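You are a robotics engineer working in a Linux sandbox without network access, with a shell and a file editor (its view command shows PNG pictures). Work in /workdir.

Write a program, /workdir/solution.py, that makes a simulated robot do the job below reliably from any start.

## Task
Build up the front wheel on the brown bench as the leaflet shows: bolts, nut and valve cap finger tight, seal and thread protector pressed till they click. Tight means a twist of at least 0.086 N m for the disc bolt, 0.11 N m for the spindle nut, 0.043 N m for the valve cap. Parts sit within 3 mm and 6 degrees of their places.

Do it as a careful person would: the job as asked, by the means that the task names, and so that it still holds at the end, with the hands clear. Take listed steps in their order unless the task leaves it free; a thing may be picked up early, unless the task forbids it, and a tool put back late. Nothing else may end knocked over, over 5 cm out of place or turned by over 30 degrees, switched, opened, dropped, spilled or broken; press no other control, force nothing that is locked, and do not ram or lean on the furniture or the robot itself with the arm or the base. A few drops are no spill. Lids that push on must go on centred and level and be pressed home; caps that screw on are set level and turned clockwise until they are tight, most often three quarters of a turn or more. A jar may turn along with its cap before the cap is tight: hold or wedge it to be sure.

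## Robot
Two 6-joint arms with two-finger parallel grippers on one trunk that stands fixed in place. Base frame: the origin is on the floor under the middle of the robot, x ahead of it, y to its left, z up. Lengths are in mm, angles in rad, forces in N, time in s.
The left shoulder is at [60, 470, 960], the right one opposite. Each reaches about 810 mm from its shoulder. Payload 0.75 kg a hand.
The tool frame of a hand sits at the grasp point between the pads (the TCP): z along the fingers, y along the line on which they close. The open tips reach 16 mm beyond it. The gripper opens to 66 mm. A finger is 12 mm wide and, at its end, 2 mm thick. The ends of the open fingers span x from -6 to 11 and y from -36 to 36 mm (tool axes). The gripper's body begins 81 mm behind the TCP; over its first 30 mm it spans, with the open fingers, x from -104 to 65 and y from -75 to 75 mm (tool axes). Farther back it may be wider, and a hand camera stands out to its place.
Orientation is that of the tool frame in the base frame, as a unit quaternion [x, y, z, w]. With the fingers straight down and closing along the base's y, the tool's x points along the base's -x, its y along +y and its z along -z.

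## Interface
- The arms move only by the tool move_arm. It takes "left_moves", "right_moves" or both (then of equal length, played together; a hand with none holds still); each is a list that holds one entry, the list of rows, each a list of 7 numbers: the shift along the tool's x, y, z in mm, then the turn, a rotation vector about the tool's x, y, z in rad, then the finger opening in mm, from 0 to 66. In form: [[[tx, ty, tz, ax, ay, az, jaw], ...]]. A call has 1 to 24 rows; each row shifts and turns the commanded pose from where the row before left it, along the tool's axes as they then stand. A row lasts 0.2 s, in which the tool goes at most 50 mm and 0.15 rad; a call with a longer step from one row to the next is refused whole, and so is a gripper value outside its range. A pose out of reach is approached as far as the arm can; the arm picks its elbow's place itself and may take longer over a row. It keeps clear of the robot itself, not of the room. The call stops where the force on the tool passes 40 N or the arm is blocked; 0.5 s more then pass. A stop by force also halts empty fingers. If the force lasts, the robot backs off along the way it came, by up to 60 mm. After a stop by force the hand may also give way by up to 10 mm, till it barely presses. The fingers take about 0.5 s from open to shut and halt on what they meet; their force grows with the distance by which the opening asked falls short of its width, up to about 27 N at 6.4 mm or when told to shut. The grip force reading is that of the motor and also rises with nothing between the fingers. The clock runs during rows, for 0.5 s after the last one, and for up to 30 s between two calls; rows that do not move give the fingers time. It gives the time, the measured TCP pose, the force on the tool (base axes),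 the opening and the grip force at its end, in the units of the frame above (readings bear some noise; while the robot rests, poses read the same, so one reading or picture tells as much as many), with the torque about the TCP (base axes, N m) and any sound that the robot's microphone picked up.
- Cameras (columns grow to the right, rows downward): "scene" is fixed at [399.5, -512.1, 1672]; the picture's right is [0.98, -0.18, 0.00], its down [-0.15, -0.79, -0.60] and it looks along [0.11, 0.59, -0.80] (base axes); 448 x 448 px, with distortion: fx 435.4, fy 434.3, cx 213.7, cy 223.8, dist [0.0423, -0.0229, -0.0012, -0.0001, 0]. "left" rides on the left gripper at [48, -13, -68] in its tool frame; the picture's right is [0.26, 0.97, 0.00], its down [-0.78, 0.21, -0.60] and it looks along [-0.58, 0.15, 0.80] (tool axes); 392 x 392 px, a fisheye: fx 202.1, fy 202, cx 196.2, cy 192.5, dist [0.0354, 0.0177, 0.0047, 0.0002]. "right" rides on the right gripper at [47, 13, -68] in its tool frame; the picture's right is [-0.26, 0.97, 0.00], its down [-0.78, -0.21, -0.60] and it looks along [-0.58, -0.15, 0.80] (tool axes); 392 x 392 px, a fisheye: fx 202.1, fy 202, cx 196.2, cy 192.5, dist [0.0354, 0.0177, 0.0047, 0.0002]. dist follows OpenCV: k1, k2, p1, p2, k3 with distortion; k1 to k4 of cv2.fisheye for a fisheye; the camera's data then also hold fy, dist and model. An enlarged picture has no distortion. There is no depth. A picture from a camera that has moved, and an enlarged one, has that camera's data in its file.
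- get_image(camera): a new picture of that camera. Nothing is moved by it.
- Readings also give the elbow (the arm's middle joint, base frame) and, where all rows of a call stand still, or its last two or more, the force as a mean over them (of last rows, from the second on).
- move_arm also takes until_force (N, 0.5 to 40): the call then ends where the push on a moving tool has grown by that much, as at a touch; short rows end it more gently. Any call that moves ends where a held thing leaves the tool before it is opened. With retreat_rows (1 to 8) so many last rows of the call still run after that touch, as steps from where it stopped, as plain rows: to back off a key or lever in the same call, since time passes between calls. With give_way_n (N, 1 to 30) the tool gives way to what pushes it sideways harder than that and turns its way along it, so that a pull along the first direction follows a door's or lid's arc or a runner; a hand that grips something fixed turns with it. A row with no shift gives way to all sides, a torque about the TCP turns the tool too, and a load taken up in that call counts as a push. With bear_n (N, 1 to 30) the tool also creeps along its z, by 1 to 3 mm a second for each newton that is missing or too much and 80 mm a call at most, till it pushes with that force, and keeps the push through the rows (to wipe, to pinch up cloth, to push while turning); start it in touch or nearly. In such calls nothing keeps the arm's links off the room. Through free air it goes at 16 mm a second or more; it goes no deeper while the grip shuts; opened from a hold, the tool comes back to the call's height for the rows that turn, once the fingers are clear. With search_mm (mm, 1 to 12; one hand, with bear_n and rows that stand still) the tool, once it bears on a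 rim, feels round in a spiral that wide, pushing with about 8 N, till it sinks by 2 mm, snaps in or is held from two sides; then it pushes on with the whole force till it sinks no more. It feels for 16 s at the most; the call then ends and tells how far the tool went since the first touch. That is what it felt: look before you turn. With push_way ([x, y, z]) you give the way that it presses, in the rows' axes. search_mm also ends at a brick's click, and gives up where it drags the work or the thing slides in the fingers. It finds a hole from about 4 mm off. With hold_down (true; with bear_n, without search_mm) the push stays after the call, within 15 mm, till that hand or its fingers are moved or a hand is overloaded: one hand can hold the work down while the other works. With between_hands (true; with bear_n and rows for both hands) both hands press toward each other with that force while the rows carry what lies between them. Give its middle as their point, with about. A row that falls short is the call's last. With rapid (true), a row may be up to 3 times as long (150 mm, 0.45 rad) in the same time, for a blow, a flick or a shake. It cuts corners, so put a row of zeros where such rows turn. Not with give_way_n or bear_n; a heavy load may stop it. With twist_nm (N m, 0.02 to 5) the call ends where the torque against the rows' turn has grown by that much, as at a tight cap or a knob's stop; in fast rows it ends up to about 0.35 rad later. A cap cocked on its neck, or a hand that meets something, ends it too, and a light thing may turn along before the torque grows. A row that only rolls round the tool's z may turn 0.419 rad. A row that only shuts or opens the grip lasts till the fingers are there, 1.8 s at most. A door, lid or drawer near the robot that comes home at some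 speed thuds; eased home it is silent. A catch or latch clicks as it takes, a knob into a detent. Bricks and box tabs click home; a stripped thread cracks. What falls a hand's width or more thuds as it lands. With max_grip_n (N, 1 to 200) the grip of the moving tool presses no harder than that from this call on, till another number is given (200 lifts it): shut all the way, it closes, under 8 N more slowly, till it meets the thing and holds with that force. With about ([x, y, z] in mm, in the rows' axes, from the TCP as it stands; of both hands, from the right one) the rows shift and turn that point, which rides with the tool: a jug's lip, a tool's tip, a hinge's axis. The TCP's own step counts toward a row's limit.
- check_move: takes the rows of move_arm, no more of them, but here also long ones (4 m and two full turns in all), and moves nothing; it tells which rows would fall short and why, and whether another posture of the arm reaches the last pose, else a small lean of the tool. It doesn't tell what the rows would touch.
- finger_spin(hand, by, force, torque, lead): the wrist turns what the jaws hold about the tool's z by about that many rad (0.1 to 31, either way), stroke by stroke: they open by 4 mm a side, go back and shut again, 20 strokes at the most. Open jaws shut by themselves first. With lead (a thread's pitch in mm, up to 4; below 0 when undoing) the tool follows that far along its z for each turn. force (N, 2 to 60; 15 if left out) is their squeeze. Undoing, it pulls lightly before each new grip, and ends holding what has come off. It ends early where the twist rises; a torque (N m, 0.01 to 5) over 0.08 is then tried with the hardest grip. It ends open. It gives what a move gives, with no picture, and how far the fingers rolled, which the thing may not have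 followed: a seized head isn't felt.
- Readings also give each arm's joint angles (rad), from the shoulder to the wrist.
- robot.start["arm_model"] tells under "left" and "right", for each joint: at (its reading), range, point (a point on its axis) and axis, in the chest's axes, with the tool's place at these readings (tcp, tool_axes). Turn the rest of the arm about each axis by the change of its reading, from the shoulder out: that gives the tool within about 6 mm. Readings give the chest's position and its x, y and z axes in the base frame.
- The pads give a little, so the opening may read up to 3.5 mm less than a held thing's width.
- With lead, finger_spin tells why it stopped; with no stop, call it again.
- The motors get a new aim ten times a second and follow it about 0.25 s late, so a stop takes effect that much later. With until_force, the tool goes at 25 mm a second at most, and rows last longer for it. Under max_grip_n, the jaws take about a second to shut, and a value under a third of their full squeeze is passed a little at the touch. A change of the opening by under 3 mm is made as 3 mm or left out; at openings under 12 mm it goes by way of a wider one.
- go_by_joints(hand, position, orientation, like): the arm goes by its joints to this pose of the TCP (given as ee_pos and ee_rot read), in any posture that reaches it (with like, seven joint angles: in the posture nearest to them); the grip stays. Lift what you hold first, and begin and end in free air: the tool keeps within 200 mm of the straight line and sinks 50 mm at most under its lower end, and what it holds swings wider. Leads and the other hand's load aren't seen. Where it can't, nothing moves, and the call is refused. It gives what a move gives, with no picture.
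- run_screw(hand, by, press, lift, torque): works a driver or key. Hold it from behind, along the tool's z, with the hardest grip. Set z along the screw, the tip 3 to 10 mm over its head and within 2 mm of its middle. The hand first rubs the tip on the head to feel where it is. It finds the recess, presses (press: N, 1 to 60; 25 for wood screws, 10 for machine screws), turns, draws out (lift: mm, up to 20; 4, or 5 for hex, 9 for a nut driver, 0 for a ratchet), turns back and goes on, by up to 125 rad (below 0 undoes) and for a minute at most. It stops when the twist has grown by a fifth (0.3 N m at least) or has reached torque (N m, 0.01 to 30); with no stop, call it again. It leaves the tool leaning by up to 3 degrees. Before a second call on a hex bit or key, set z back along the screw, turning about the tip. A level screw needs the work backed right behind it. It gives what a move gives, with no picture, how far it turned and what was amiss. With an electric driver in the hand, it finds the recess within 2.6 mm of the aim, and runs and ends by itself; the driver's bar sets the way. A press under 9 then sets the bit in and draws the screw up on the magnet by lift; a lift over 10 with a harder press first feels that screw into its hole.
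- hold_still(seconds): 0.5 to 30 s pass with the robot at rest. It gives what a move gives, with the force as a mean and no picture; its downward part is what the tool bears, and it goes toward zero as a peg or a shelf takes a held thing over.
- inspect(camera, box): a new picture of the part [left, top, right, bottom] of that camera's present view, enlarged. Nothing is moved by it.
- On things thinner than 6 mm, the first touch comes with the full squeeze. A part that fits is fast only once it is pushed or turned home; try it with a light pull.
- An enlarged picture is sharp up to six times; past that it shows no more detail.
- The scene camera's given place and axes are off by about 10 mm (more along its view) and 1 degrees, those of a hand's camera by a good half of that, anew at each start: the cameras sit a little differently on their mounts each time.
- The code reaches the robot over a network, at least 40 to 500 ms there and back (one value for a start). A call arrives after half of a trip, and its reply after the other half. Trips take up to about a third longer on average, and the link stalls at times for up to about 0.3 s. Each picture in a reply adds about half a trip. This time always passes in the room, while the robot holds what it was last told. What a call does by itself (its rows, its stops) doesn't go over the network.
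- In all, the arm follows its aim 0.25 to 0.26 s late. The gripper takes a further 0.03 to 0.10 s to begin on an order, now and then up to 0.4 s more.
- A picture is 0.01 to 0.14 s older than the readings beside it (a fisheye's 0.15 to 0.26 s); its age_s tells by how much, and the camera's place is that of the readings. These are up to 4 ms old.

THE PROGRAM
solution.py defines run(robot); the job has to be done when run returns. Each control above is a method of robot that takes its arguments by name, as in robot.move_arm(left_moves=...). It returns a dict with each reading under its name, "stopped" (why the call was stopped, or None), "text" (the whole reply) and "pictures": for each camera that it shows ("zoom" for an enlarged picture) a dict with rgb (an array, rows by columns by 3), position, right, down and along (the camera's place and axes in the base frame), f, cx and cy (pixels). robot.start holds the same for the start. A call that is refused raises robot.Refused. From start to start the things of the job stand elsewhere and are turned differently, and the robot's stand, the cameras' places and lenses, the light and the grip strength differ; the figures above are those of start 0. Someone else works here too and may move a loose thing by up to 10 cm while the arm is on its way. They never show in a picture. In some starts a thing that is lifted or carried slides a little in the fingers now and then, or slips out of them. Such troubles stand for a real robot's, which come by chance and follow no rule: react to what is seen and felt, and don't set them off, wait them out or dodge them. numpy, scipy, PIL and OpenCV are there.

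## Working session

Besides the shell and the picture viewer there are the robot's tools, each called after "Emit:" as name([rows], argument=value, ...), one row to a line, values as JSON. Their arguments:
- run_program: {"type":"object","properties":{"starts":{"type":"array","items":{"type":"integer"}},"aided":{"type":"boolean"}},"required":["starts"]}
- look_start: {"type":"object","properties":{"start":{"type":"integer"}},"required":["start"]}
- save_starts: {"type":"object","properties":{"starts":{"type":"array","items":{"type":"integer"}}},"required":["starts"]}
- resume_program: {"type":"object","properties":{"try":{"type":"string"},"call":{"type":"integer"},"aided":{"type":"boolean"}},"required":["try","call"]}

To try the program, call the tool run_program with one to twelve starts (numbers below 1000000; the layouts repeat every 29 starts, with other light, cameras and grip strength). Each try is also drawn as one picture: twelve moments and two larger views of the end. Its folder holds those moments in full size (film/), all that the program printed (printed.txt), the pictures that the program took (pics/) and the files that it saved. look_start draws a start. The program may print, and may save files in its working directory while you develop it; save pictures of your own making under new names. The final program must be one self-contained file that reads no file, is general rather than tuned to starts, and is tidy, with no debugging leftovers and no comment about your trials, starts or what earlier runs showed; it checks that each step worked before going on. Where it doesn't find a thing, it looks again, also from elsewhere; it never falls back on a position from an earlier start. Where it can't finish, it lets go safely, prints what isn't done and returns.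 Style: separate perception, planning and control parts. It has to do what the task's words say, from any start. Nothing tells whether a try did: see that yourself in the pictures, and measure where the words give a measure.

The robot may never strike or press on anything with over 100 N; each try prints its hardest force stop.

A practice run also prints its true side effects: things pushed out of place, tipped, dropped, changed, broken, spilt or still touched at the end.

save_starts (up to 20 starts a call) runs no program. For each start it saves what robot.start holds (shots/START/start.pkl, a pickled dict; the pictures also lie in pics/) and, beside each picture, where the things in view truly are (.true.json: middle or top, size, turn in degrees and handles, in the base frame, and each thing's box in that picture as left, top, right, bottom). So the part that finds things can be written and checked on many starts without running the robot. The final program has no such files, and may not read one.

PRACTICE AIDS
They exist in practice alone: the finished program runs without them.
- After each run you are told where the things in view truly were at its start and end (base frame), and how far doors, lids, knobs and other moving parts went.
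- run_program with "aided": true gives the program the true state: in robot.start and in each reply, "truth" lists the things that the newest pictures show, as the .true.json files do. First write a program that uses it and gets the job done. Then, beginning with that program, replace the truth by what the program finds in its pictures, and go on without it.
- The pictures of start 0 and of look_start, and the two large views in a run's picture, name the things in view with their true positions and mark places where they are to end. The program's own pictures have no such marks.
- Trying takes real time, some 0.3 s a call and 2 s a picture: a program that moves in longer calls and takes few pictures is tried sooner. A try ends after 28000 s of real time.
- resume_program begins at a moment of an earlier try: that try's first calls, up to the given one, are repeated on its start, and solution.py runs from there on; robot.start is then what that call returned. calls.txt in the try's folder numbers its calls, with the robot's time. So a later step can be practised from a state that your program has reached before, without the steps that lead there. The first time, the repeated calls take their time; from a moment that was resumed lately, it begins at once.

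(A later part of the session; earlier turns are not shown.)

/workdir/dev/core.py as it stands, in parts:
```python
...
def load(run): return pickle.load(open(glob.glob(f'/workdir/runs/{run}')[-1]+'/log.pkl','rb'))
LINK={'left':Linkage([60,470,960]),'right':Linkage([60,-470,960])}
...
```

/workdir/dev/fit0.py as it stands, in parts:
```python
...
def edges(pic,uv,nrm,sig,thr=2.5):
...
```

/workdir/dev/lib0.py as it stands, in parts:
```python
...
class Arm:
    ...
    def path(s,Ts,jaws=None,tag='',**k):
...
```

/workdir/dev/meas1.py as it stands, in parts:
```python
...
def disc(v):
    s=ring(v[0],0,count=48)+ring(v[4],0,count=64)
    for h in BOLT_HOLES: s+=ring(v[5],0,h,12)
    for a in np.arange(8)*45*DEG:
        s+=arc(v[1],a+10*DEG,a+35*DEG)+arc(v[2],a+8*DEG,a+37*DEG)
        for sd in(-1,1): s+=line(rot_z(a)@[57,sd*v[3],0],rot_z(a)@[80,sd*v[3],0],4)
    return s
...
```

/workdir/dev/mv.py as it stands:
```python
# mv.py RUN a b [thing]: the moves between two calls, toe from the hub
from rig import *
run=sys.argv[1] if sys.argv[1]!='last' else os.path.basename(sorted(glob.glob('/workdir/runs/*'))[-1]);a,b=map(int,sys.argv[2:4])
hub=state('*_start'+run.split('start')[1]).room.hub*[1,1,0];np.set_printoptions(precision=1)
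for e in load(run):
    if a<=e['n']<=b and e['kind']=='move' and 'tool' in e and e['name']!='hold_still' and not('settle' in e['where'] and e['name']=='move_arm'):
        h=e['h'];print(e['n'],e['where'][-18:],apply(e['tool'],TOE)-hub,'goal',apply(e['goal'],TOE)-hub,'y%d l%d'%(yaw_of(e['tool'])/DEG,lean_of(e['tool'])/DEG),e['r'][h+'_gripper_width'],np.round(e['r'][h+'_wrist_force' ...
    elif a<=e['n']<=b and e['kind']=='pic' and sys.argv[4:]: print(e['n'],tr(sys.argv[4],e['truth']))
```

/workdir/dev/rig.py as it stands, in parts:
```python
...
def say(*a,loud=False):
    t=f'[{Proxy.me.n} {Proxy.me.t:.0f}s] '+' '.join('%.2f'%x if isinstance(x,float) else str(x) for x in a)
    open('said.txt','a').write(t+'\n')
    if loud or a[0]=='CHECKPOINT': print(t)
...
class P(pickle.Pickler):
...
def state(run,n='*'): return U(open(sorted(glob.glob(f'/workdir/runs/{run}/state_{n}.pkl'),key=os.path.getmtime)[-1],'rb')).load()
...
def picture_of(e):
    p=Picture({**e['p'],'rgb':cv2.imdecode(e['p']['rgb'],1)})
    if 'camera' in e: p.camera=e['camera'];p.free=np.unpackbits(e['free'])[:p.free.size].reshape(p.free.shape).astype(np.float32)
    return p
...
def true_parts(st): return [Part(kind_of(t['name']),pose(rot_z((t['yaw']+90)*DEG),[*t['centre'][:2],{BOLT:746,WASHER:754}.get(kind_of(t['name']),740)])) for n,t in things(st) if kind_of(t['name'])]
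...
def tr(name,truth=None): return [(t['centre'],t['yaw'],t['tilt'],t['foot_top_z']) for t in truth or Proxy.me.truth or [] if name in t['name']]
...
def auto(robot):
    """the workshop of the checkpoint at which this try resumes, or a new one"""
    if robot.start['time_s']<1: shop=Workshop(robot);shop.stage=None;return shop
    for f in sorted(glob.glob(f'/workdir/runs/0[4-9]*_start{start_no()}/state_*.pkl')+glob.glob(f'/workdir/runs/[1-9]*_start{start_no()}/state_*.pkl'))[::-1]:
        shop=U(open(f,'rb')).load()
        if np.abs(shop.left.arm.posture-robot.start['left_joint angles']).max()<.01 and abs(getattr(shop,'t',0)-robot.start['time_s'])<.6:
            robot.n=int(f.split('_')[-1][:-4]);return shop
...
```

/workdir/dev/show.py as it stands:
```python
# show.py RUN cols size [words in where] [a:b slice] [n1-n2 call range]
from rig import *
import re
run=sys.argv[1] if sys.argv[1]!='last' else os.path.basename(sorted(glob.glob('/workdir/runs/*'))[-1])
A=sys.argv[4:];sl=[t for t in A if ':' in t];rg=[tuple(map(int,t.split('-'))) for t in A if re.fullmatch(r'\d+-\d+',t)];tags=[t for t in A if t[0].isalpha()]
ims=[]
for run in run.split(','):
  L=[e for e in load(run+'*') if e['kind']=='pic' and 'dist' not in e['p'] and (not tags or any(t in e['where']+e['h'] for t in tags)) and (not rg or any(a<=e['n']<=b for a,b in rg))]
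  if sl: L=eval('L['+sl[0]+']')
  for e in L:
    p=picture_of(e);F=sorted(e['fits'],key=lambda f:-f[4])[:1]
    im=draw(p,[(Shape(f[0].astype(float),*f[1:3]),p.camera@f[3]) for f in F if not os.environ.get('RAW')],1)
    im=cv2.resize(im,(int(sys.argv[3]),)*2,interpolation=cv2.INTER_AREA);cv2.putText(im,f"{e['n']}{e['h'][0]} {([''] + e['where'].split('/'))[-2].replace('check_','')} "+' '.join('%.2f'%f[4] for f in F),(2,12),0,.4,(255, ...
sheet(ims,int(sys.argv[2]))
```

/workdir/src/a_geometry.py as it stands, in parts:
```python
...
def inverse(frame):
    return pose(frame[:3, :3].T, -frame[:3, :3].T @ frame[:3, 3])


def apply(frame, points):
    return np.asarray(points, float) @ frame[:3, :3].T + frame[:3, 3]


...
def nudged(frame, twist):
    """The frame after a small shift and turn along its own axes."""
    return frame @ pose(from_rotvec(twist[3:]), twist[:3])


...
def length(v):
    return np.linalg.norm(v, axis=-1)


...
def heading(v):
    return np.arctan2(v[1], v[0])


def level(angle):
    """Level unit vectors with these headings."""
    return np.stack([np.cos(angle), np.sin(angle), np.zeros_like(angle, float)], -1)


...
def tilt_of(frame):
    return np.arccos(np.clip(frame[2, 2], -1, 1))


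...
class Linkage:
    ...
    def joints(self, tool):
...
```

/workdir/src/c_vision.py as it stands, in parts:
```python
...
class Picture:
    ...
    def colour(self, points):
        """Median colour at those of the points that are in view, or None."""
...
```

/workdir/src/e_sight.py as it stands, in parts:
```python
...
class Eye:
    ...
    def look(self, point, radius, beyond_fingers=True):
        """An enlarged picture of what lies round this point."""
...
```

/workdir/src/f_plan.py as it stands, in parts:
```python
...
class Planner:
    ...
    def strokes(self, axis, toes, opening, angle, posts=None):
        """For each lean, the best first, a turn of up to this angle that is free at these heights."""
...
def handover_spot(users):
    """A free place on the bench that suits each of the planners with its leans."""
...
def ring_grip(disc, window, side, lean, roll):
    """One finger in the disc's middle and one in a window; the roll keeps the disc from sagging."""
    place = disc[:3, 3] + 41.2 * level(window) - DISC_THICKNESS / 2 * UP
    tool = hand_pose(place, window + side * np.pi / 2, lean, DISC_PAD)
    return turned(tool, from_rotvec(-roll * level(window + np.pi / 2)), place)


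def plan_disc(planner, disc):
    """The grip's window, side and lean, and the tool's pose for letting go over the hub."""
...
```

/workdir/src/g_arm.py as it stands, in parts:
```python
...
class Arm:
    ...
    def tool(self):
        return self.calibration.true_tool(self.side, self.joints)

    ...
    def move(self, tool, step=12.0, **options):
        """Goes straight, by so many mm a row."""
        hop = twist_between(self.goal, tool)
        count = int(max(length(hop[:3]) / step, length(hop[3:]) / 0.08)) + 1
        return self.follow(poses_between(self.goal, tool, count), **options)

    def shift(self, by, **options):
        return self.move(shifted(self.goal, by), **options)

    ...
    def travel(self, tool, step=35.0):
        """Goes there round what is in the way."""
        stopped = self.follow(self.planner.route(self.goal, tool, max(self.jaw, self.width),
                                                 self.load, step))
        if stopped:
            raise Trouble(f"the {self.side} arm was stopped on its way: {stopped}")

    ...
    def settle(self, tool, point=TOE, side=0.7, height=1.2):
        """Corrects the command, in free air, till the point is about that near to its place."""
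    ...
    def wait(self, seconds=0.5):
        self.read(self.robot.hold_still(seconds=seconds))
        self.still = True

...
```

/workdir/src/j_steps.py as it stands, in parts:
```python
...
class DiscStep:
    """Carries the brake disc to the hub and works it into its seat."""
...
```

```bash
cd /workdir/dev && for s in 0 6 11 15; do echo == $s; sed -n '/cp tube/,$p' ../runs/053_start$s/said.txt | grep -v "try \|twist" | cut -c1-130 | tail -42; done; python3 show.py 053_start15 5 240 330-336 560-640
```

```text
== 0
[365 493s] cp tube
[368 496s] wheel [ 0.35 -0.11  0.  ] -0.03 0.88
[390 533s] hold ball bearing 36.00 [-2.42 -0.42 -0.91  0.22  1.67 -0.01]
[399 543s] put ball bearing [ 0.58  1.66 -0.36]
[419 580s] fetched ball bearing 45.01
[422 586s] hold ball bearing 36.00 [ 0.45  1.06 -0.23  0.31 -0.14  0.  ]
[434 600s] hold ball bearing 36.00 [ 0.4   0.18  0.75  0.   -2.13  0.  ]
[434 600s] in [ 0.37  0.24 -9.18]
[442 617s] hold ball bearing 35.10 [-5.03 -0.01 -1.65 -0.58 19.22 -0.01]
[450 630s] tamp 12 [-0.69  0.79 -1.42] 875.02 [-0.5 -0.3 14.6]
[451 633s] tamp 12 [-2.01  0.86 -9.14] 867.29 [-14.    3.   12.9]
[452 636s] tamp 12 [-0.21  1.42 -9.23] 867.20 [15.5 -6.3  8. ]
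[458 644s] tamp 12 [ 0.43 -0.53 -5.68] 861.52 [-8.   6.  11.5]
[464 653s] tamp 12 [ 1.93 -0.46 -0.02] 861.51 [-5.9  5.1 13. ]
[467 658s] cp bearing
[470 662s] wheel [ 0.31 -0.    0.  ] -0.05 0.90
[497 703s] hold dust seal 30.70 [ 1.21 -0.81 -2.11  0.09 -2.16  2.15]
[503 711s] put dust seal [0.47 0.63 0.29]
[524 747s] fetched dust seal 44.95
[528 755s] hold dust seal 31.00 [ 0.01 -0.3   7.46 -2.45 11.02  0.34]
[537 765s] hold dust seal 35.70 [-0.   -0.    0.15 -0.01 -0.17 -0.  ]
[537 765s] in [ 1.21 -1.08 -5.09]
[568 803s] tamp 12 [ 0.13 -0.62 -3.21] 869.79 [-13.7   7.7  16.6]
[569 805s] tamp 12 [-0.39  0.46 -3.02] 869.98 [-12.7   4.1  15.8]
[570 807s] tamp 12 [-1.39  0.8  -2.55] 870.45 [ 2.1 -0.9  7.7]
[576 815s] tamp 12 [ 0.83 -0.69 -0.58] 869.87 [-14.3   7.6  15.9]
[577 817s] tamp 12 [-0.05  0.15 -0.69] 869.76 [-18.    6.   17.6]
[578 819s] tamp 12 [-0.97  0.67  0.12] 870.57 [ 2.7 -1.1  6.5]
[584 826s] tamp 15 [ 0.48 -0.08 -0.77] 869.80 [-13.8   7.   18.2]
[585 828s] tamp 15 [ 0.29  0.2  -1.68] 868.89 [-16.5   4.9  17.6]
[588 833s] cp seal
[591 837s] wheel [0.43 0.04 0.  ] -0.03 0.88
[613 871s] >> stages/bring/travel stopped in row 24 (left hand): the arm was blocked; the commanded pose is now th 
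[614 872s] travel:143 < bring:161 < <lambda>:6 < stages:100 < run:6 Trouble('the left arm was stopped on its way: stopped in row 2
[614 872s] end; cpu 71
== 6
[410 573s] found again ball bearing [ 332.78 -163.55  740.  ]
[414 581s] wheel [0.21 0.04 0.  ] -0.01 0.87
[437 622s] hold ball bearing 35.10 [-1.07 -0.65  0.36 -0.    0.01  0.  ]
[441 627s] put ball bearing [0.6  0.26 0.29]
[462 660s] fetched ball bearing 14.90
[465 666s] hold ball bearing 35.10 [-0.05  1.83 -0.8  -0.44  0.17  0.  ]
[479 680s] hold ball bearing 35.10 [ 0.15  0.09  0.35 -0.01 -0.47 -0.  ]
[479 680s] in [ 0.23 -0.04 -4.81]
[499 734s] hold ball bearing 34.80 [ 3.03  0.04 -0.33  0.62 -0.66  0.  ]
[511 750s] tamp 12 [ 0.65 -0.95 -3.54] 875.00 [-10.7   6.7   9.2]
[512 753s] tamp 12 [-2.32  1.62 -7.64] 870.89 [-16.3   7.1  11.9]
[513 755s] tamp 12 [-3.53  2.43 -7.79] 870.74 [ 7.6 -3.5 11.3]
[523 766s] tamp 12 [ 5.08 -2.55 -1.52] 869.22 [-9.   6.  11.1]
[529 775s] tamp 12 [ 0.18 -0.27 -3.33] 865.90 [-12.6   7.8  12.6]
[530 778s] tamp 12 [-1.09  0.85 -5.55] 863.68 [-13.5   6.7  12.8]
[531 780s] tamp 12 [-2.56  1.93 -5.56] 863.66 [ 6.1 -1.9  8.4]
[537 788s] tamp 12 [ 4.47 -1.96 -1.25] 862.41 [-7.9  5.9 10.5]
[543 796s] tamp 15 [ 1.28  0.08 -0.13] 862.29 [-9.7  6.6 15.9]
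[546 801s] cp bearing
[549 804s] wheel [-0.14 -0.15  0.  ] -0.05 0.85
[571 834s] >> t_seal/bring/fetch/fetch/ferry/take/grip stopped in row 1 (right hand): the held thing left the tool; the commanded 
[583 855s] hold dust seal 28.60 [ 0.76 -0.57 -1.14 -0.12 -1.76  0.1 ]
[587 861s] put dust seal [-0.05  0.79 -0.05]
[614 897s] >> ges/fit_seal/bring/fetch/fetch/take/grip stopped in row 1 (left hand): the held thing left the tool; the commanded p
[618 902s] fetched dust seal 14.93
[622 909s] hold dust seal 30.00 [-2.1   0.46  1.22 -0.85  0.84 -2.02]
[631 918s] hold dust seal 35.10 [ 0.37  0.76 -0.43 -0.47 -0.71  0.  ]
[631 918s] in [  0.27   1.08 -12.36]
[649 941s] tamp 12 [ 0.54 -0.76 -2.81] 870.19 [-2.1  0.8 16.2]
[652 946s] cp seal
[655 948s] wheel [-0.42 -0.43  0.  ] -0.06 0.83
[692 999s] cp brought
[695 1003s] disc [ 4.03  3.98  3.94 -3.48  3.74 -1.3 ]
[720 1029s] disc [ 2.18  1.93  4.   -2.76  3.26  1.69]
[743 1053s] disc [ 0.55  0.26  0.47  0.05  0.17 -0.58]
[766 1078s] disc [ 1.15 -0.07  0.45 -0.01  0.12 -0.46]
[789 1102s] disc [ 0.92 -0.28  0.67 -0.05  0.13 -0.96]
[812 1126s] disc [ 0.22 -0.15  0.36  0.04  0.16 -0.72]
[835 1150s] disc [ 1.62 -0.67  0.44 -0.06  0.13 -0.84]
[858 1174s] disc [ 0.02 -0.41  0.42  0.07  0.12 -0.56]
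[878 1195s] seat:195 < stages:100 < run:6 Trouble("the brake disc doesn't sit in its seat")
[878 1195s] end; cpu 115
== 11
[340 425s] cp tube
[343 428s] wheel [-0.32  0.54  0.  ] 0.11 0.94
[363 455s] >> fit_bearing/bring/fetch/fetch/ferry/take stopped in row 11 (right hand): the held thing left the tool; the commanded
[364 456s] TROUBLE bearing the ball bearing isn't in the fingers
[409 509s] found again ball bearing [ 298.78 -270.03  740.  ]
[413 518s] wheel [-0.18  0.71  0.  ] 0.13 0.92
[429 541s] set_down:175 < ferry:165 < fetch:156 < fetch:22 < bring:18 < fit_bearing:98 < stages:100 < run:6 Trouble('there is no f
[429 541s] end; cpu 65
== 15
[327 387s] cp tube
[330 389s] wheel [-0.08  0.64  0.  ] 0.08 0.92
[334 401s] TROUBLE bearing the ball bearing isn't where it was
[584 727s] found again ball bearing [676.96 -87.75 740.  ]
[589 737s] wheel [-0.02  0.44  0.  ] 0.08 0.93
[593 749s] TROUBLE bearing the ball bearing isn't where it was
[631 791s] found again ball bearing [675.76 -88.95 740.  ]
[635 798s] wheel [0.28 0.43 0.  ] 0.06 0.90
[639 810s] TROUBLE bearing the ball bearing isn't where it was
[639 810s] see:53 < take:77 < ferry:164 < fetch:156 < fetch:22 < bring:18 < fit_bearing:98 < stages:100 < run:6 Lost("the ball bea
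[639 810s] end; cpu 93
```

View /tmp/m.png

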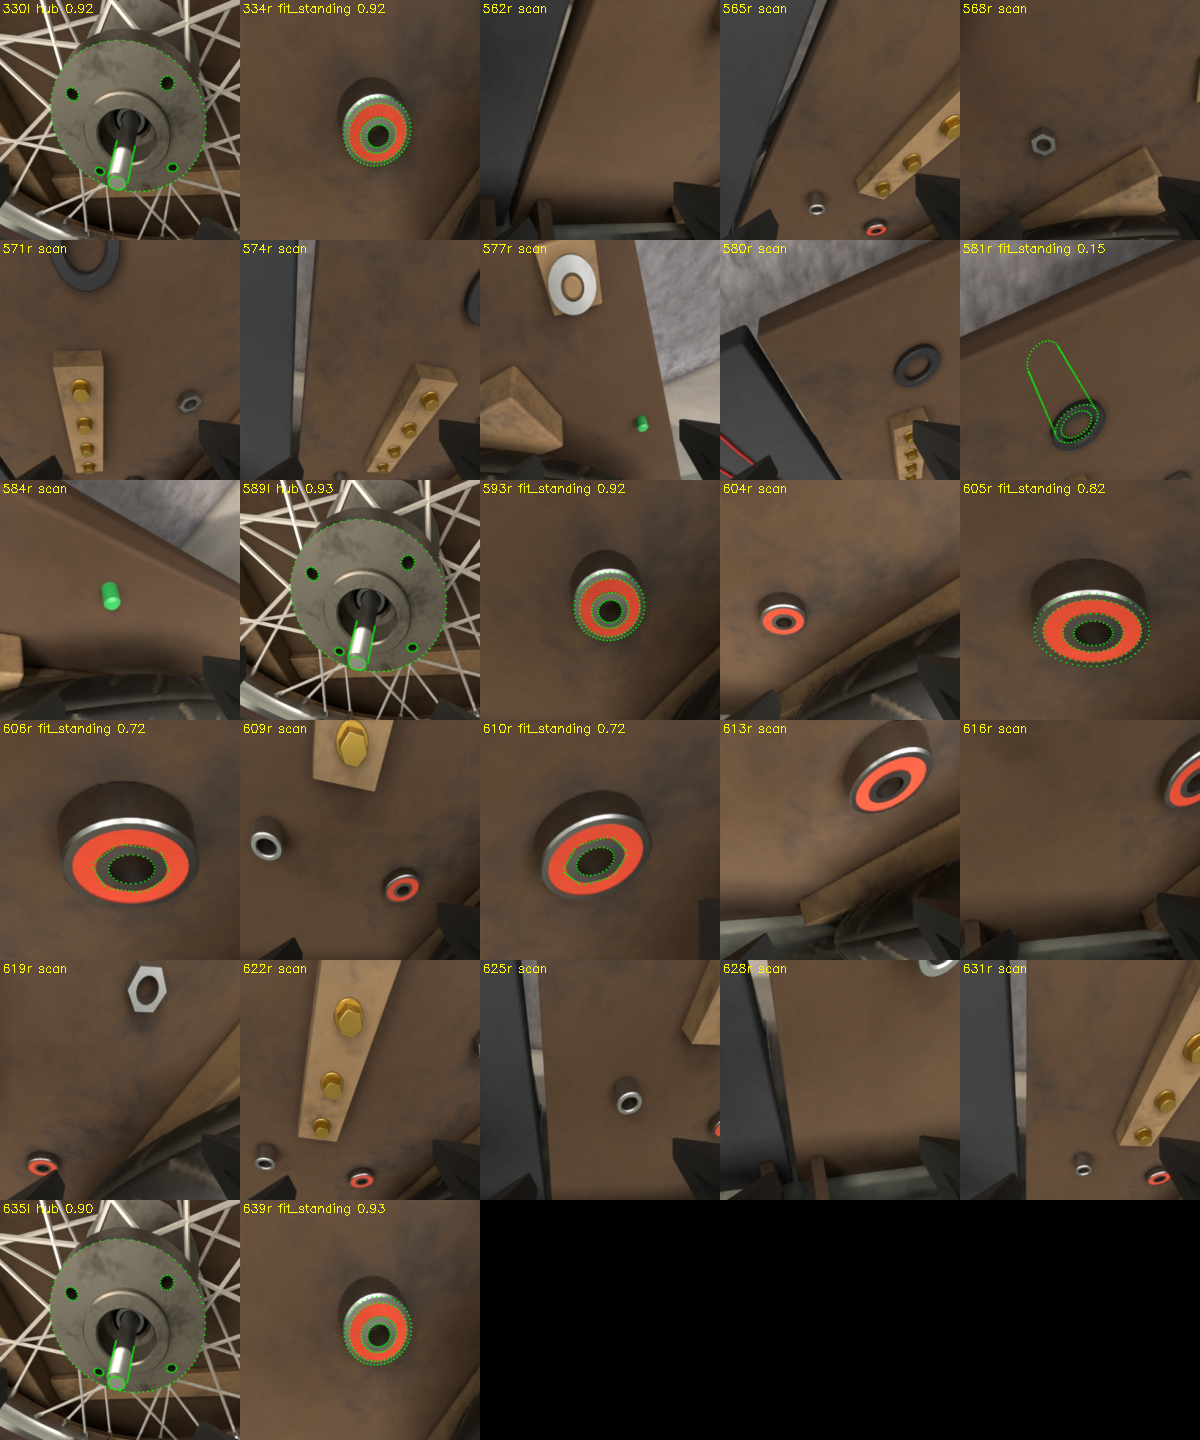

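```bash
cd /workdir/dev && python3 mv.py 053_start0 592 615 disc; ls ../runs/053_start0/film/; python3 - <<'EOF'
from rig import *
for e in load('053_start0'):
    if e['n']==613: print(e['r']['text'][:900]); print(np.array(e['args']['left_moves'][0])[-3:]); print(e['q'],e['aim'])
EOF
```

```text
592 tages/bring/travel [-146.6  411.3  774.5] goal [-144.2  411.7  777.3] y61 l44 33.1 [-10.  -0.   4.]  
594 [([609.0, 601.0, 758.0], -96.0, 0, [756.0, 759.0]), ([477.0, -286.0, 758.0], -83.0, 0, [746.0, 770.0]), ([516.0, -282.0, 758.0], -83.0, 0, [746.0, 770.0]), ([556.0, -277.0, 758.0], -83.0, 0, [746.0, 770.0]), ([596.0, -273.0, 758.0], -83.0, 0, [746.0, 770.0]), ([609.0, 601.0, 748.0], -6.0, 0, [740.0, 756.0])]
597 tages/bring/settle [-140.3  426.9  764.3] goal [-140.8  426.3  763.2] y61 l45 33.1 [-10.   0.   6.]  
599 tages/bring/settle [-140.3  426.5  764.3] goal [-140.8  426.3  763.2] y61 l45 33.1 [-9.  1.  6.]  
602 tages/bring/settle [-135.2  444.2  748.2] goal [-136.7  443.3  746.8] y62 l45 32.8 [-9.  1.  8.]  
604 tages/bring/settle [-136.6  444.9  748.5] goal [-136.7  443.3  746.8] y61 l44 32.8 [-9.  1.  7.]  
606 tages/bring/settle [-135.7  444.5  747.7] goal [-136.7  443.3  746.8] y62 l45 32.8 [-8.  1.  7.]  
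608 tages/bring/settle [-137.1  444.4  748.3] goal [-136.7  443.3  746.8] y62 l44 32.8 [-8.  2.  9.]  
610 tages/bring/settle [-136.3  443.6  747.3] goal [-136.7  443.3  746.8] y62 l45 32.8 [-8.  1.  9.]  
611 stages/bring/grip [-136.3  445.2  747.4] goal [-136.7  443.3  746.8] y62 l45 26.1 [-4.  1. 10.]  
612 s/bring/shift/move [-138.6  441.4  783.6] goal [-136.7  443.3  786.8] y62 l44 26.1 [ 16.   1. -17.]  
613 tages/bring/travel [-52.  391.3 920.3] goal [ 18.3  38.7 926.5] y31 l35 26.4 [11.  1. -4.] stopped in row 24 (left hand): the arm was blocked 
614 /bring/travel/rest [-52.5 392.4 918.9] goal [-52.  391.3 920.3] y31 l35 25.8 [10.  1. -5.]  
00_0s.png
01_36s.png
02_77s.png
03_103s.png
04_151s.png
05_210s.png
06_291s.png
07_405s.png
08_558s.png
09_655s.png
10_766s.png
11_872s.png
time_s: 871.4
left_ee_pos: [652.4, 569.4, 935.1]
left_ee_rot: [-0.256, 0.916, 0.175, 0.254]
left_wrist_force: [11.4, 1.4, -4.4]
left_wrist_torque: [-0.11, -0.15, -0.06]
left_gripper_width: 26.4
left_grip_force: 26.7
left_joint angles: [-0.019, 0.635, 0.0, 1.169, -0.567, 0.977, 0.764]
left_elbow: [285.8, 473.9, 1166.2]
right_ee_pos: [358.7, -472.7, 1016.2]
right_ee_rot: [0.015, 0.996, 0.01, 0.085]
right_wrist_force: [3.2, 0.3, 1.4]
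right_wrist_torque: [-0.07, 0.34, 0.0]
right_gripper_width: 45.8
right_grip_force: 0.1
right_joint angles: [-0.023, -0.295, 0.0, 2.039, 0.023, 1.23, 0.002]
right_elbow: [29.0, -468.8, 1264.0]
left joints allow a turn about the tool's z of: [3.84, -2.269]
chest position: [0.2, 0.1, 959.9]
chest axes: [[1.0, -0.0005, -0.0001], [0.0005, 1.0, -0.0001], [0.0001, 0.0001, 1.0]]
stops so far: 1
stopped in row 24 (left hand): the arm was blocked; the commanded pose is n
[[  1.39 -18.9   -3.33   0.05  -0.     0.05   0.  ]
 [  0.73 -19.04  -3.01   0.05  -0.     0.05   0.  ]
 [  0.07 -19.14  -2.69   0.05  -0.01   0.05   0.  ]]
[ 0.02  0.63  1.17  0.57  0.97 -0.76] [-0.17  0.64  1.12  0.47  0.93 -0.75]
```

View /workdir/runs/053_start0/film.png

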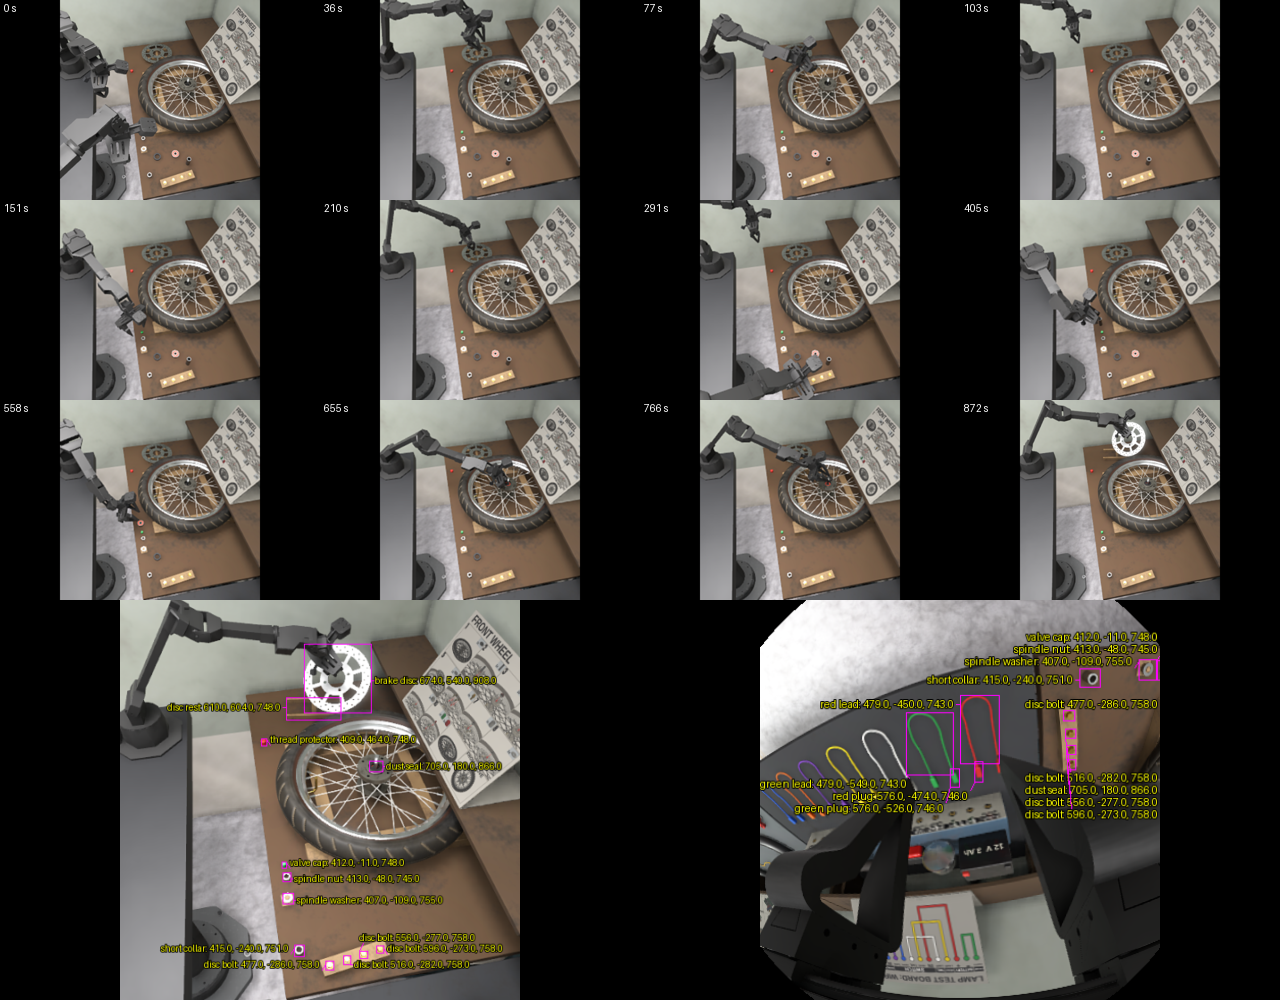

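```bash
cd /workdir/dev && python3 - <<'EOF'
from rig import *
L=load('053_start0')
for e in L:
    if e['n']==613: print(e['r']['text'][800:1500]); R=np.array(e['args']['left_moves'][0])
    if e['n']==612: T=LINK['left'].tool(e['aim'])
for i,r in enumerate(R):
    T=nudged(T,r[:6])
    if i>8: print(i+1,T[:3,3],LINK['left'].joints(T))
EOF
grep -n "^61[1-4]" ../runs/053_start0/calls.txt | cut -c1-200
```

```text
1, 1.0]]
stops so far: 1
stopped in row 24 (left hand): the arm was blocked; the commanded pose is now the measured one
10 [573.19 619.31 946.07] [ 0.03  0.49  1.46  0.88  1.09 -1.46]
11 [572.73 619.3  957.69] [ 0.03  0.47  1.45  0.86  1.11 -1.43]
12 [572.26 619.3  969.31] [ 0.03  0.46  1.43  0.85  1.12 -1.4 ]
13 [571.78 619.31 980.93] [ 0.03  0.44  1.41  0.84  1.14 -1.38]
14 [585.16 601.38 957.51] [ 0.    0.5   1.39  0.81  1.12 -1.32]
15 [595.99 586.57 954.92] [-0.02  0.51  1.36  0.78  1.1  -1.26]
16 [606.51 571.32 952.65] [-0.03  0.53  1.33  0.74  1.08 -1.2 ]
17 [616.7  555.65 950.71] [-0.05  0.54  1.3   0.71  1.06 -1.15]
18 [626.53 539.57 949.11] [-0.07  0.56  1.28  0.67  1.04 -1.09]
19 [635.98 523.12 947.85] [-0.09  0.57  1.25  0.64  1.02 -1.03]
20 [645.02 506.32 946.94] [-0.1   0.58  1.22  0.61  1.01 -0.97]
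21 [653.63 489.19 946.39] [-0.12  0.6   1.2   0.57  0.99 -0.92]
22 [661.78 471.77 946.19] [-0.14  0.61  1.17  0.54  0.97 -0.86]
23 [669.47 454.08 946.35] [-0.16  0.63  1.14  0.51  0.95 -0.8 ]
24 [676.66 436.15 946.86] [-0.17  0.64  1.12  0.47  0.93 -0.75]
611:611 862.9 s move_arm
612:612 865.5 s move_arm
613:613 871.4 s move_arm
614:614 872.4 s go_by_joints
```

```bash
cd /workdir/dev && python3 - <<'EOF'
from rig import *
L=load('053_start0');E={e['n']:e for e in L}
e=E[594];f=max(e['fits'],key=lambda f:f[4]);disc=e['camera']@f[3];print(disc[:3,3],tilt_of(disc)/DEG)
hold=inverse(E[611]['tool'])@disc
for n in (612,613,614):
    D=E[n]['tool']@hold;print(n,D[:3,3],D[:3,2],tilt_of(D)/DEG)
sh=state('053_start0');print(plan_disc(sh.left.planner,disc)[:3])
L=load('053_start6');E={e['n']:e for e in L}
for e in L:
    if 656<=e['n']<=695 and e['kind']=='pic':
        f=max(e['fits'],key=lambda f:f[4]);d=e['camera']@f[3];print(e['n'],d[:3,3],d[:3,2],tilt_of(d)/DEG,tr('brake',e['truth']))
EOF
python3 mv.py 053_start6 666 745 | grep -v settle
```

```text
[605.81 604.79 760.62] 0.2216420588046921
612 [603.4  600.61 796.34] [0.01 0.   1.  ] 0.6772269127210583
613 [675.24 536.69 933.44] [0.14 0.08 0.99] 9.541543961475934
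614 [674.79 537.77 931.92] [0.15 0.08 0.99] 9.666366638463609
(np.float64(2.748893571891069), -1, np.float64(0.7853981633974483))
658 [355.5  662.86 761.56] [-0. -0.  1.] 0.2763599618883289 [([352.0, 667.0, 758.0], -84.0, 0, [756.0, 759.0])]
674 [557.44 228.07 949.92] [0.05 0.13 0.99] 8.007494052976826 [([559.0, 234.0, 948.0], 178.0, 8, [927.0, 968.0])]
695 [558.41 228.43 872.45] [0.07 0.06 1.  ] 5.109463517007595 [([559.0, 234.0, 871.0], 179.0, 5, [855.0, 886.0])]
669 stages/bring/grip [-242.2  445.2  748.6] goal [-242.7  445.9  748.8] y73 l9 24.6 [-9. -6.  4.]  
670 s/bring/shift/move [-242.7  445.5  788.1] goal [-242.7  445.9  788.8] y73 l9 24.6 [  1.   0. -17.]  
671 tages/bring/travel [ -9.3 232.  897.9] goal [ 15.   42.9 926.1] y11 l8 24.6 [-17.   3.  -8.]  
672 tages/bring/travel [ 14.3  42.2 931.1] goal [ 15.   42.9 926.1] y-22 l10 24.6 [-21.  10. -10.]  
687 stages/bring/move [ 14.4  42.5 867.9] goal [ 15.   41.8 871.3] y-21 l10 24.6 [ 0. -1. -2.]  
688 stages/bring/move [ 14.2  42.6 867.4] goal [ 15.   41.8 871.3] y-21 l9 24.6 [ 3. -1.  2.]  
689 stages/bring/grip [ 14.9  44.1 867.9] goal [ 15.   41.8 871.3] y-21 l9 31.3 [-11.   6.  -0.]  
690 stages/bring/move [ 13.6  41.  895.3] goal [ 10.8  40.9 890.8] y-21 l10 31.6 [ 4. -2. -6.]  
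691 stages/bring/move [ 12.2  40.9 925.3] goal [ 10.8  40.9 920.8] y-21 l11 31.6 [ 0. -0. -8.]  
693 stages/seat/travel [-50.   44.7 923.7] goal [-48.5  48.5 927.5] y-44 l19 50.5 [ 2. -1.  5.]  
701 stages/seat/move [-45.4  53.1 860.9] goal [-44.1  52.9 861.6] y-46 l19 24.6 [2. 0. 4.]  
702 stages/seat/grip [-45.6  52.9 860.1] goal [-44.1  52.9 861.6] y-46 l19 11.3 [-4.  2.  3.]  
703 ges/seat/drag/move [-46.7  51.8 861.9] goal [-48.5  48.5 860. ] y-44 l20 11.3 [15. -4. -5.]  
704 ges/seat/drag/move [-46.9  51.7 861.9] goal [-48.5  48.5 860. ] y-44 l20 11.3 [16. -4. -4.]  
705 ges/seat/drag/move [-47.1  51.5 861.8] goal [-48.5  48.5 860. ] y-44 l20 11.3 [16. -3. -4.]  
706 ges/seat/drag/move [-47.1  51.1 861.7] goal [-48.5  48.5 860. ] y-44 l20 11.3 [12. -2. -4.]  
707 ges/seat/drag/move [-47.6  50.  861.7] goal [-48.5  48.5 860. ] y-44 l20 11.3 [15. -3. -4.]  
708 ges/seat/drag/move [-48.2  49.7 862.1] goal [-48.5  48.5 860. ] y-44 l20 11.3 [17. -3. -6.]  
709 ges/seat/drag/move [-48.3  48.8 862.3] goal [-48.5  48.5 860. ] y-44 l20 11.3 [14. -2. -5.]  
710 ges/seat/drag/move [-48.3  48.7 862.3] goal [-48.5  48.5 860. ] y-44 l20 11.3 [14. -2. -4.]  
711 ges/seat/drag/move [-48.3  48.7 862.3] goal [-48.5  48.5 860. ] y-44 l20 11.3 [15. -2. -6.]  
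712 ges/seat/drag/move [-48.3  48.6 862. ] goal [-48.5  48.5 860. ] y-44 l20 11.3 [11. -1. -6.]  
713 ges/seat/drag/move [-48.4  48.6 862. ] goal [-48.5  48.5 860. ] y-44 l20 11.3 [11. -2. -6.]  
714 ges/seat/drag/move [-48.5  48.6 862. ] goal [-48.5  48.5 860. ] y-44 l20 11.3 [14. -1. -8.]  
715 es/seat/relax/move [-49.2  48.1 861.7] goal [-48.5  48.6 862. ] y-43 l20 11.3 [15. -6. -5.]  
716 stages/seat/grip [-49.2  48.3 862.2] goal [-48.5  48.6 862. ] y-44 l20 24.3 [14. -6. -3.]  
717 es/seat/shift/move [-48.5  49.7 883. ] goal [-48.5  48.6 882. ] y-44 l20 24.3 [ 0. -0. -7.]  
718 stages/seat/travel [-48.4  48.6 928.9] goal [-48.5  48.5 927.5] y-45 l20 50.2 [ 1.  0. -8.]  
724 stages/seat/move [-49.1  48.3 862.3] goal [-48.3  48.4 862. ] y-42 l19 24.3 [ 3. -0.  5.]  
725 stages/seat/grip [-49.7  47.7 861.3] goal [-48.3  48.4 862. ] y-43 l19 11.3 [-2.  1.  4.]  
726 ges/seat/drag/move [-48.3  47.7 863.1] goal [-48.5  48.5 861.2] y-45 l20 11.3 [16. -7. -7.]  
727 ges/seat/drag/move [-48.3  47.7 863.1] goal [-48.5  48.5 861.2] y-45 l20 11.3 [15. -5. -4.]  
728 ges/seat/drag/move [-48.3  47.6 863.1] goal [-48.5  48.5 861.2] y-45 l20 11.3 [12. -5. -5.]  
729 ges/seat/drag/move [-48.2  47.8 863.1] goal [-48.5  48.5 861.2] y-45 l20 11.3 [14. -6. -4.]  
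730 ges/seat/drag/move [-48.2  47.8 863.1] goal [-48.5  48.5 861.2] y-45 l20 11.3 [12. -5. -6.]  
731 ges/seat/drag/move [-48.3  47.8 863.2] goal [-48.5  48.5 861.2] y-45 l20 11.3 [16. -7. -6.]  
732 ges/seat/drag/move [-48.3  47.9 863.2] goal [-48.5  48.5 861.2] y-45 l20 11.3 [14. -7. -7.]  
733 ges/seat/drag/move [-48.3  47.9 863.2] goal [-48.5  48.5 861.2] y-45 l20 11.3 [11. -6. -7.]  
734 ges/seat/drag/move [-48.4  47.9 863.1] goal [-48.5  48.5 861.2] y-45 l20 11.3 [18. -8. -6.]  
735 ges/seat/drag/move [-48.2  48.1 863.1] goal [-48.5  48.5 861.2] y-45 l20 11.3 [15. -8. -6.]  
736 ges/seat/drag/move [-48.2  48.1 863.1] goal [-48.5  48.5 861.2] y-45 l20 11.3 [14. -8. -7.]  
737 ges/seat/drag/move [-48.2  48.1 863.1] goal [-48.5  48.5 861.2] y-45 l20 11.3 [14. -7. -8.]  
738 es/seat/relax/move [-48.3  48.  863.1] goal [-48.2  48.1 863.1] y-45 l20 11.3 [10. -4. -6.]  
739 stages/seat/grip [-48.4  47.6 864.2] goal [-48.2  48.1 863.1] y-45 l20 24.3 [11. -6. -4.]  
740 es/seat/shift/move [-48.5  48.6 884.2] goal [-48.2  48.1 883.1] y-45 l20 24.3 [-0. -0. -8.]  
741 stages/seat/travel [-49.1  49.6 927.7] goal [-48.5  48.5 927.5] y-45 l20 50.2 [-1.  0. -8.]  
```

```bash
cd /workdir && cat > solution.py <<'EOF'
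import sys; sys.path.insert(0,'/workdir/dev')
from rig import *
@guarded
def run(robot):
    shop=auto(robot);D=DiscStep(shop.left);arm=D.arm;disc=shop.disc
    window,side=157.5*DEG,-1
    for lean,roll,pad in ((35,15,7),(35,22,7),(35,22,9),(35,28,6),(45,22,9),(45,28,7),(45,15,10),(45,15,7)):
        core.DISC_PAD[2]=pad
        grip=lambda: ring_grip(disc, heading(disc[:3, 0]) + window, side, lean*DEG, roll*DEG)
        arm.jaw=33
        arm.travel(nudged(grip(), [0, 0, -45, 0, 0, 0]))
        disc=D.see(disc,15)
        arm.settle(nudged(grip(), [0, 0, -24, 0, 0, 0]), DISC_PAD,side=1.5,height=2)
        arm.settle(grip(), DISC_PAD, side=1, height=1)
        arm.grip(0);w0=arm.width;hold=inverse(arm.tool)@disc;g=arm.goal
        arm.load, arm.weight = apply(hold, 110 * level(np.arange(24) * 15 * DEG)), 6.
        arm.shift(30*UP,step=5);arm.wait(2)
        D.eye.look((arm.tool@hold)[:3,3],100)
        say(lean,roll,pad,w0,arm.width,(arm.tool@hold)[:3,3],tr('brake'),loud=True)
        arm.move(g,step=4);arm.load,arm.weight=(),0.;arm.move(g);arm.grip(33);arm.move(nudged(g,[0,0,-30,0,0,0]),step=5)
EOF
```

```text
(no output)
```

Emit:
resume_program(try="053_start0", call=588, aided=true)

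```text
start 0: the program ran to its end; ended at 953 s after 86 calls; force stops 0; side effects: none; picture: runs/054_start0/film.png
truly, at the start (base frame, mm): long distance tube middle [605.0, -216.0, 770.0], turned 5.0 degrees; ball bearing middle [557.0, -161.0, 746.0], turned -123.0 degrees; brake disc middle [609.0, 601.0, 758.0], turned -96.0 degrees; short collar middle [415.0, -240.0, 751.0], turned -30.0 degrees; spindle washer middle [407.0, -109.0, 755.0], turned -89.0 degrees; dust seal middle [467.0, -157.0, 744.0], turned 0.0 degrees; disc bolt middle [477.0, -286.0, 758.0], turned -83.0 degrees; disc bolt middle [516.0, -282.0, 758.0], turned -83.0 degrees; disc bolt middle [556.0, -277.0, 758.0], turned -83.0 degrees; disc bolt middle [596.0, -273.0, 758.0], turned -83.0 degrees; spindle nut middle [413.0, -48.0, 745.0], turned -99.0 degrees; thread protector middle [409.0, 464.0, 748.0], turned -111.0 degrees; valve cap middle [412.0, -11.0, 748.0], turned -55.0 degrees; washer peg middle [407.0, -109.0, 749.0], turned -89.0 degrees; bolt block middle [536.0, -280.0, 750.0], turned -83.0 degrees; red lead middle [479.0, -450.0, 743.0]
truly, at the end (base frame, mm): brake disc middle [598.0, 590.0, 758.0], turned -114.0 degrees; short collar middle [415.0, -240.0, 751.0], turned -30.0 degrees; spindle washer middle [407.0, -109.0, 755.0], turned -89.0 degrees; dust seal middle [705.0, 180.0, 866.0], turned -32.0 degrees; disc bolt middle [477.0, -286.0, 758.0], turned -83.0 degrees; disc bolt middle [516.0, -282.0, 758.0], turned -83.0 degrees; disc bolt middle [556.0, -277.0, 758.0], turned -83.0 degrees; disc bolt middle [596.0, -273.0, 758.0], turned -83.0 degrees; spindle nut middle [413.0, -48.0, 745.0], turned -99.0 degrees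; thread protector middle [409.0, 464.0, 748.0], turned -111.0 degrees; valve cap middle [412.0, -11.0, 748.0], turned -55.0 degrees; disc rest middle [609.0, 598.0, 748.0], turned -10.0 degrees; red lead middle [479.0, -450.0, 743.0]; green lead middle [479.0, -549.0, 743.0]; red plug middle [576.0, -474.0, 746.0], turned -90.0 degrees; green plug middle [576.0, -526.0, 746.0], turned -90.0 degrees
[604 858s] 35 15 7 25.20 25.50 [604.81 604.34 789.73] [([605.0, 600.0, 778.0], -101.0, 19, [735.0, 821.0])]
[623 884s] 35 22 7 24.90 24.90 [599.93 600.7  786.77] [([601.0, 596.0, 784.0], -103.0, 1, [780.0, 787.0])]
[640 908s] 35 22 9 24.40 24.10 [598.45 598.01 787.88] [([595.0, 591.0, 782.0], -116.0, 17, [742.0, 822.0])]
[667 942s] 35 28 6 24.10 24.10 [596.14 594.58 785.45] [([596.0, 591.0, 782.0], -113.0, 0, [779.0, 785.0])]
[674 952s] see:139 < run:12 Trouble("the brake disc isn't where it should be")
```

```bash
cd /workdir/dev && python3 mv.py 053_start11 413 430 | tail -5; python3 - <<'EOF'
from rig import *
sh=state('053_start11');L,R=sh.left.planner,sh.right.planner
st=L.strokes(sh.room.hub,(FLANGE,SPINDLE_TOP+19),46,50*DEG);print([(round(s.lean/DEG),round(s.merit,2)) for s in st])
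for users in ([(L,[20*DEG,25*DEG])],[(L,[20*DEG,25*DEG]),(R,LEANS[2:4])],[(L,[20*DEG,25*DEG]),(R,[0])],[(L,[20*DEG,25*DEG]),(R,[10*DEG])]): print(handover_spot(users))
# tint statistics
from collections import defaultdict
T=defaultdict(list)
for run in ['053_start0','053_start6','053_start11','053_start15']+[os.path.basename(r) for r in glob.glob('/workdir/runs/040_*')]:
    for e in load(run):
        if e['kind']=='pic' and 'fit_standing' in e['where'] and e['fits']:
            f=max(e['fits'],key=lambda f:f[4]);p=picture_of(e);P=p.camera@f[3]
            k=[k for k in KIT if k.shape.edges.shape==f[0].shape and np.allclose(k.shape.edges,f[0],atol=1e-3)]
            if not k or f[4]<.5: continue
            k=k[0]
            if min(length((q.place-P[:3,3])[:2]) for q in true_parts(int(run.split('start')[1])) if q.kind is k)>14: continue
            top=apply(P,k.height*UP)
            own,bench=(p.colour(top+r*level(np.arange(24)*15*DEG)) for r in (KIT[k].patch,27))
            if own is not None and bench is not None: T[k.name].append(-np.diff(np.log((own+8)/(bench+8))))
for k,v in T.items(): v=np.array(v);print(k,len(v),v.mean(0),v.min(0),v.max(0))
EOF
```

```text
424 /ferry/take/settle [-309.2 -461.3  760. ] goal [-308.8 -461.1  759. ] y40 l0 48.9 [-5. -3.  4.]  
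425 h/fetch/ferry/take [-308.4 -461.1  744.9] goal [-308.8 -461.1  744. ] y40 l0 48.9 [-3. -2.  6.]  
427 /ferry/take/settle [-308.6 -461.1  744.6] goal [-308.8 -461.1  744. ] y40 l0 48.9 [-6. -5.  4.]  
428 ch/ferry/take/grip [-307.7 -460.5  744.3] goal [-308.8 -461.1  744. ] y40 l0 35.1 [-2. -2.  5.]  
429 h/fetch/ferry/take [-306.7 -459.4  825.3] goal [-308.8 -461.1  824. ] y39 l0 35.1 [  0.   0. -10.]  
[(20, np.float64(0.82)), (25, np.float64(0.79)), (30, np.float64(0.76)), (15, np.float64(0.76)), (35, np.float64(0.73)), (40, np.float64(0.67)), (45, np.float64(0.59)), (50, np.float64(0.53))]
[307.78  77.17 740.  ]
[307.78  77.17 740.  ]
None
[307.78  77.17 740.  ]Traceback (most recent call last):
  File "<stdin>", line 15, in <module>
ValueError: min() iterable argument is empty
```

```bash
cd /workdir/dev && cat > tint1.py <<'EOF'
from rig import *
from collections import defaultdict
T=defaultdict(list)
for run in [os.path.basename(r) for a in sys.argv[1:] for r in glob.glob(f'/workdir/runs/{a}_*')]:
    tp=true_parts(int(run.split('start')[1]))
    for e in load(run):
        if e['kind']=='pic' and 'fit_standing' in e['where'] and e['fits']:
            f=max(e['fits'],key=lambda f:f[4])
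            k=[k for k in KIT if k.shape.edges.shape==f[0].shape and np.allclose(k.shape.edges,f[0],atol=1e-3)]
            if not k or f[4]<.5: continue
            k=k[0];p=picture_of(e);P=p.camera@f[3]
            if min([length((q.place-P[:3,3])[:2]) for q in tp if q.kind is k]+[99])>14: continue
            top=apply(P,k.height*UP)
            own,bench=(p.colour(top+r*level(np.arange(24)*15*DEG)) for r in (KIT[k].patch,27))
            if own is not None and bench is not None: T[k.name].append(-np.diff(np.log((own+8)/(bench+8))))
for k,v in T.items(): v=np.array(v);w=v-NEUTRAL;a=np.arctan2(w[:,1],w[:,0])/DEG;print(k,len(v),v.mean(0),v.min(0),v.max(0),'r',np.percentile(length(w),[0,5,95,100]),'ang',np.percentile(a,[0,50,100]))
EOF
python3 tint1.py 040 050 053; cat dry.py
```

```text
dust seal 41 [-0.22 -0.23] [-0.25 -0.26] [-0.19 -0.2 ] r [0.01 0.01 0.06 0.06] ang [-144.69  -67.58   -5.74]
disc bolt 84 [-0.04  0.52] [-0.16  0.28] [0.01 0.6 ] r [0.49 0.61 0.81 0.83] ang [68.91 75.34 83.39]
washer 14 [-0.23 -0.17] [-0.26 -0.22] [-0.19 -0.1 ] r [0.   0.   0.1  0.11] ang [-154.79   67.28  155.24]
short collar 27 [-0.22 -0.19] [-0.25 -0.22] [-0.16 -0.17] r [0.   0.01 0.07 0.07] ang [-174.91   25.07  176.94]
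valve cap 24 [-1.23  0.39] [-1.33  0.33] [-1.06  0.43] r [0.99 1.07 1.25 1.26] ang [147.54 149.5  151.12]
spindle nut 23 [-0.22 -0.18] [-0.25 -0.21] [-0.2  -0.16] r [0.   0.   0.04 0.04] ang [-174.14   62.94  138.13]
ball bearing 39 [0.68 0.07] [ 0.45 -0.04] [0.81 0.19] r [0.71 0.74 1.09 1.11] ang [11.42 16.13 20.77]
thread protector 12 [ 0.93 -0.14] [ 0.82 -0.17] [ 1.04 -0.09] r [1.05 1.09 1.25 1.27] ang [1.5  2.54 4.94]
distance tube 22 [-0.24 -0.19] [-0.28 -0.22] [-0.21 -0.16] r [0.01 0.01 0.05 0.05] ang [-179.66   42.14  178.71]
# offline check of all plans for every layout
from rig import *
class H(Hand):
    def __init__(s,side,room): s.planner=Planner(LINK[side],room);s.room=room;s.side=side
    def park(s): pass
    def hover(s,part,leans): assert s.grasp_for(part,leans).tool is not None,'hover'
    def see(s,*a): pass
    def take(s,part,leans=None):
        g=s.grasp_for(part,leans)
        if g.tool is None: raise Trouble('no grasp '+part.kind.name)
        s.part,s.lean=part,lean_of(g.tool);out.append(f'{s.side[0].upper()}{s.lean/DEG:.0f}'+(f'({g.merit:.0f})' if g.merit<36 else ''));del s.room.posts[part]
    def put(s,place,stand=None):
        g=s.planner.grasp(s.part.kind,place,[s.lean],None,[stand])
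        if g.tool is None: raise Trouble('no put')
        s.part.pose=pose(rot_z(yaw_of(g.tool)),place);s.part.stand=stand;s.room.note(s.part);out.append('>')
for st in map(int,sys.argv[1:]):
    room,hub,parts=true_room(st);w=Workshop.__new__(Workshop);w.room=room;room.note_wheel(room.wheel);w.parts=parts;w.disc=None;w.left,w.right=w.hands=[H(s,room) for s in LINK];w.note_parts();out=[]
    P=w.left.planner
    for k,ang in((TUBE,0),(BEARING,50),(SEAL,20),(BOLT,60),(BOLT,60),(BOLT,60),(BOLT,60),(COLLAR,0),(WASHER,0),(NUT,60),(CAP,120),(PROTECTOR,0)):
        s=P.strokes(apply(room.wheel,VALVE) if k is CAP else hub,(862,925+k.toe),k.width+9,ang*DEG);out.append(' '+k.name.split()[-1][:3]+':')
        try: p=w.part(k);parts.remove(p);parts.insert(0,p);w.fetch(k,[x.lean for x in s[:4] if x.merit>s[0].merit-.1])
        except Trouble as e: out.append('!!'+str(e))
        if p in parts: parts.remove(p)
    print(st,''.join(out))
```

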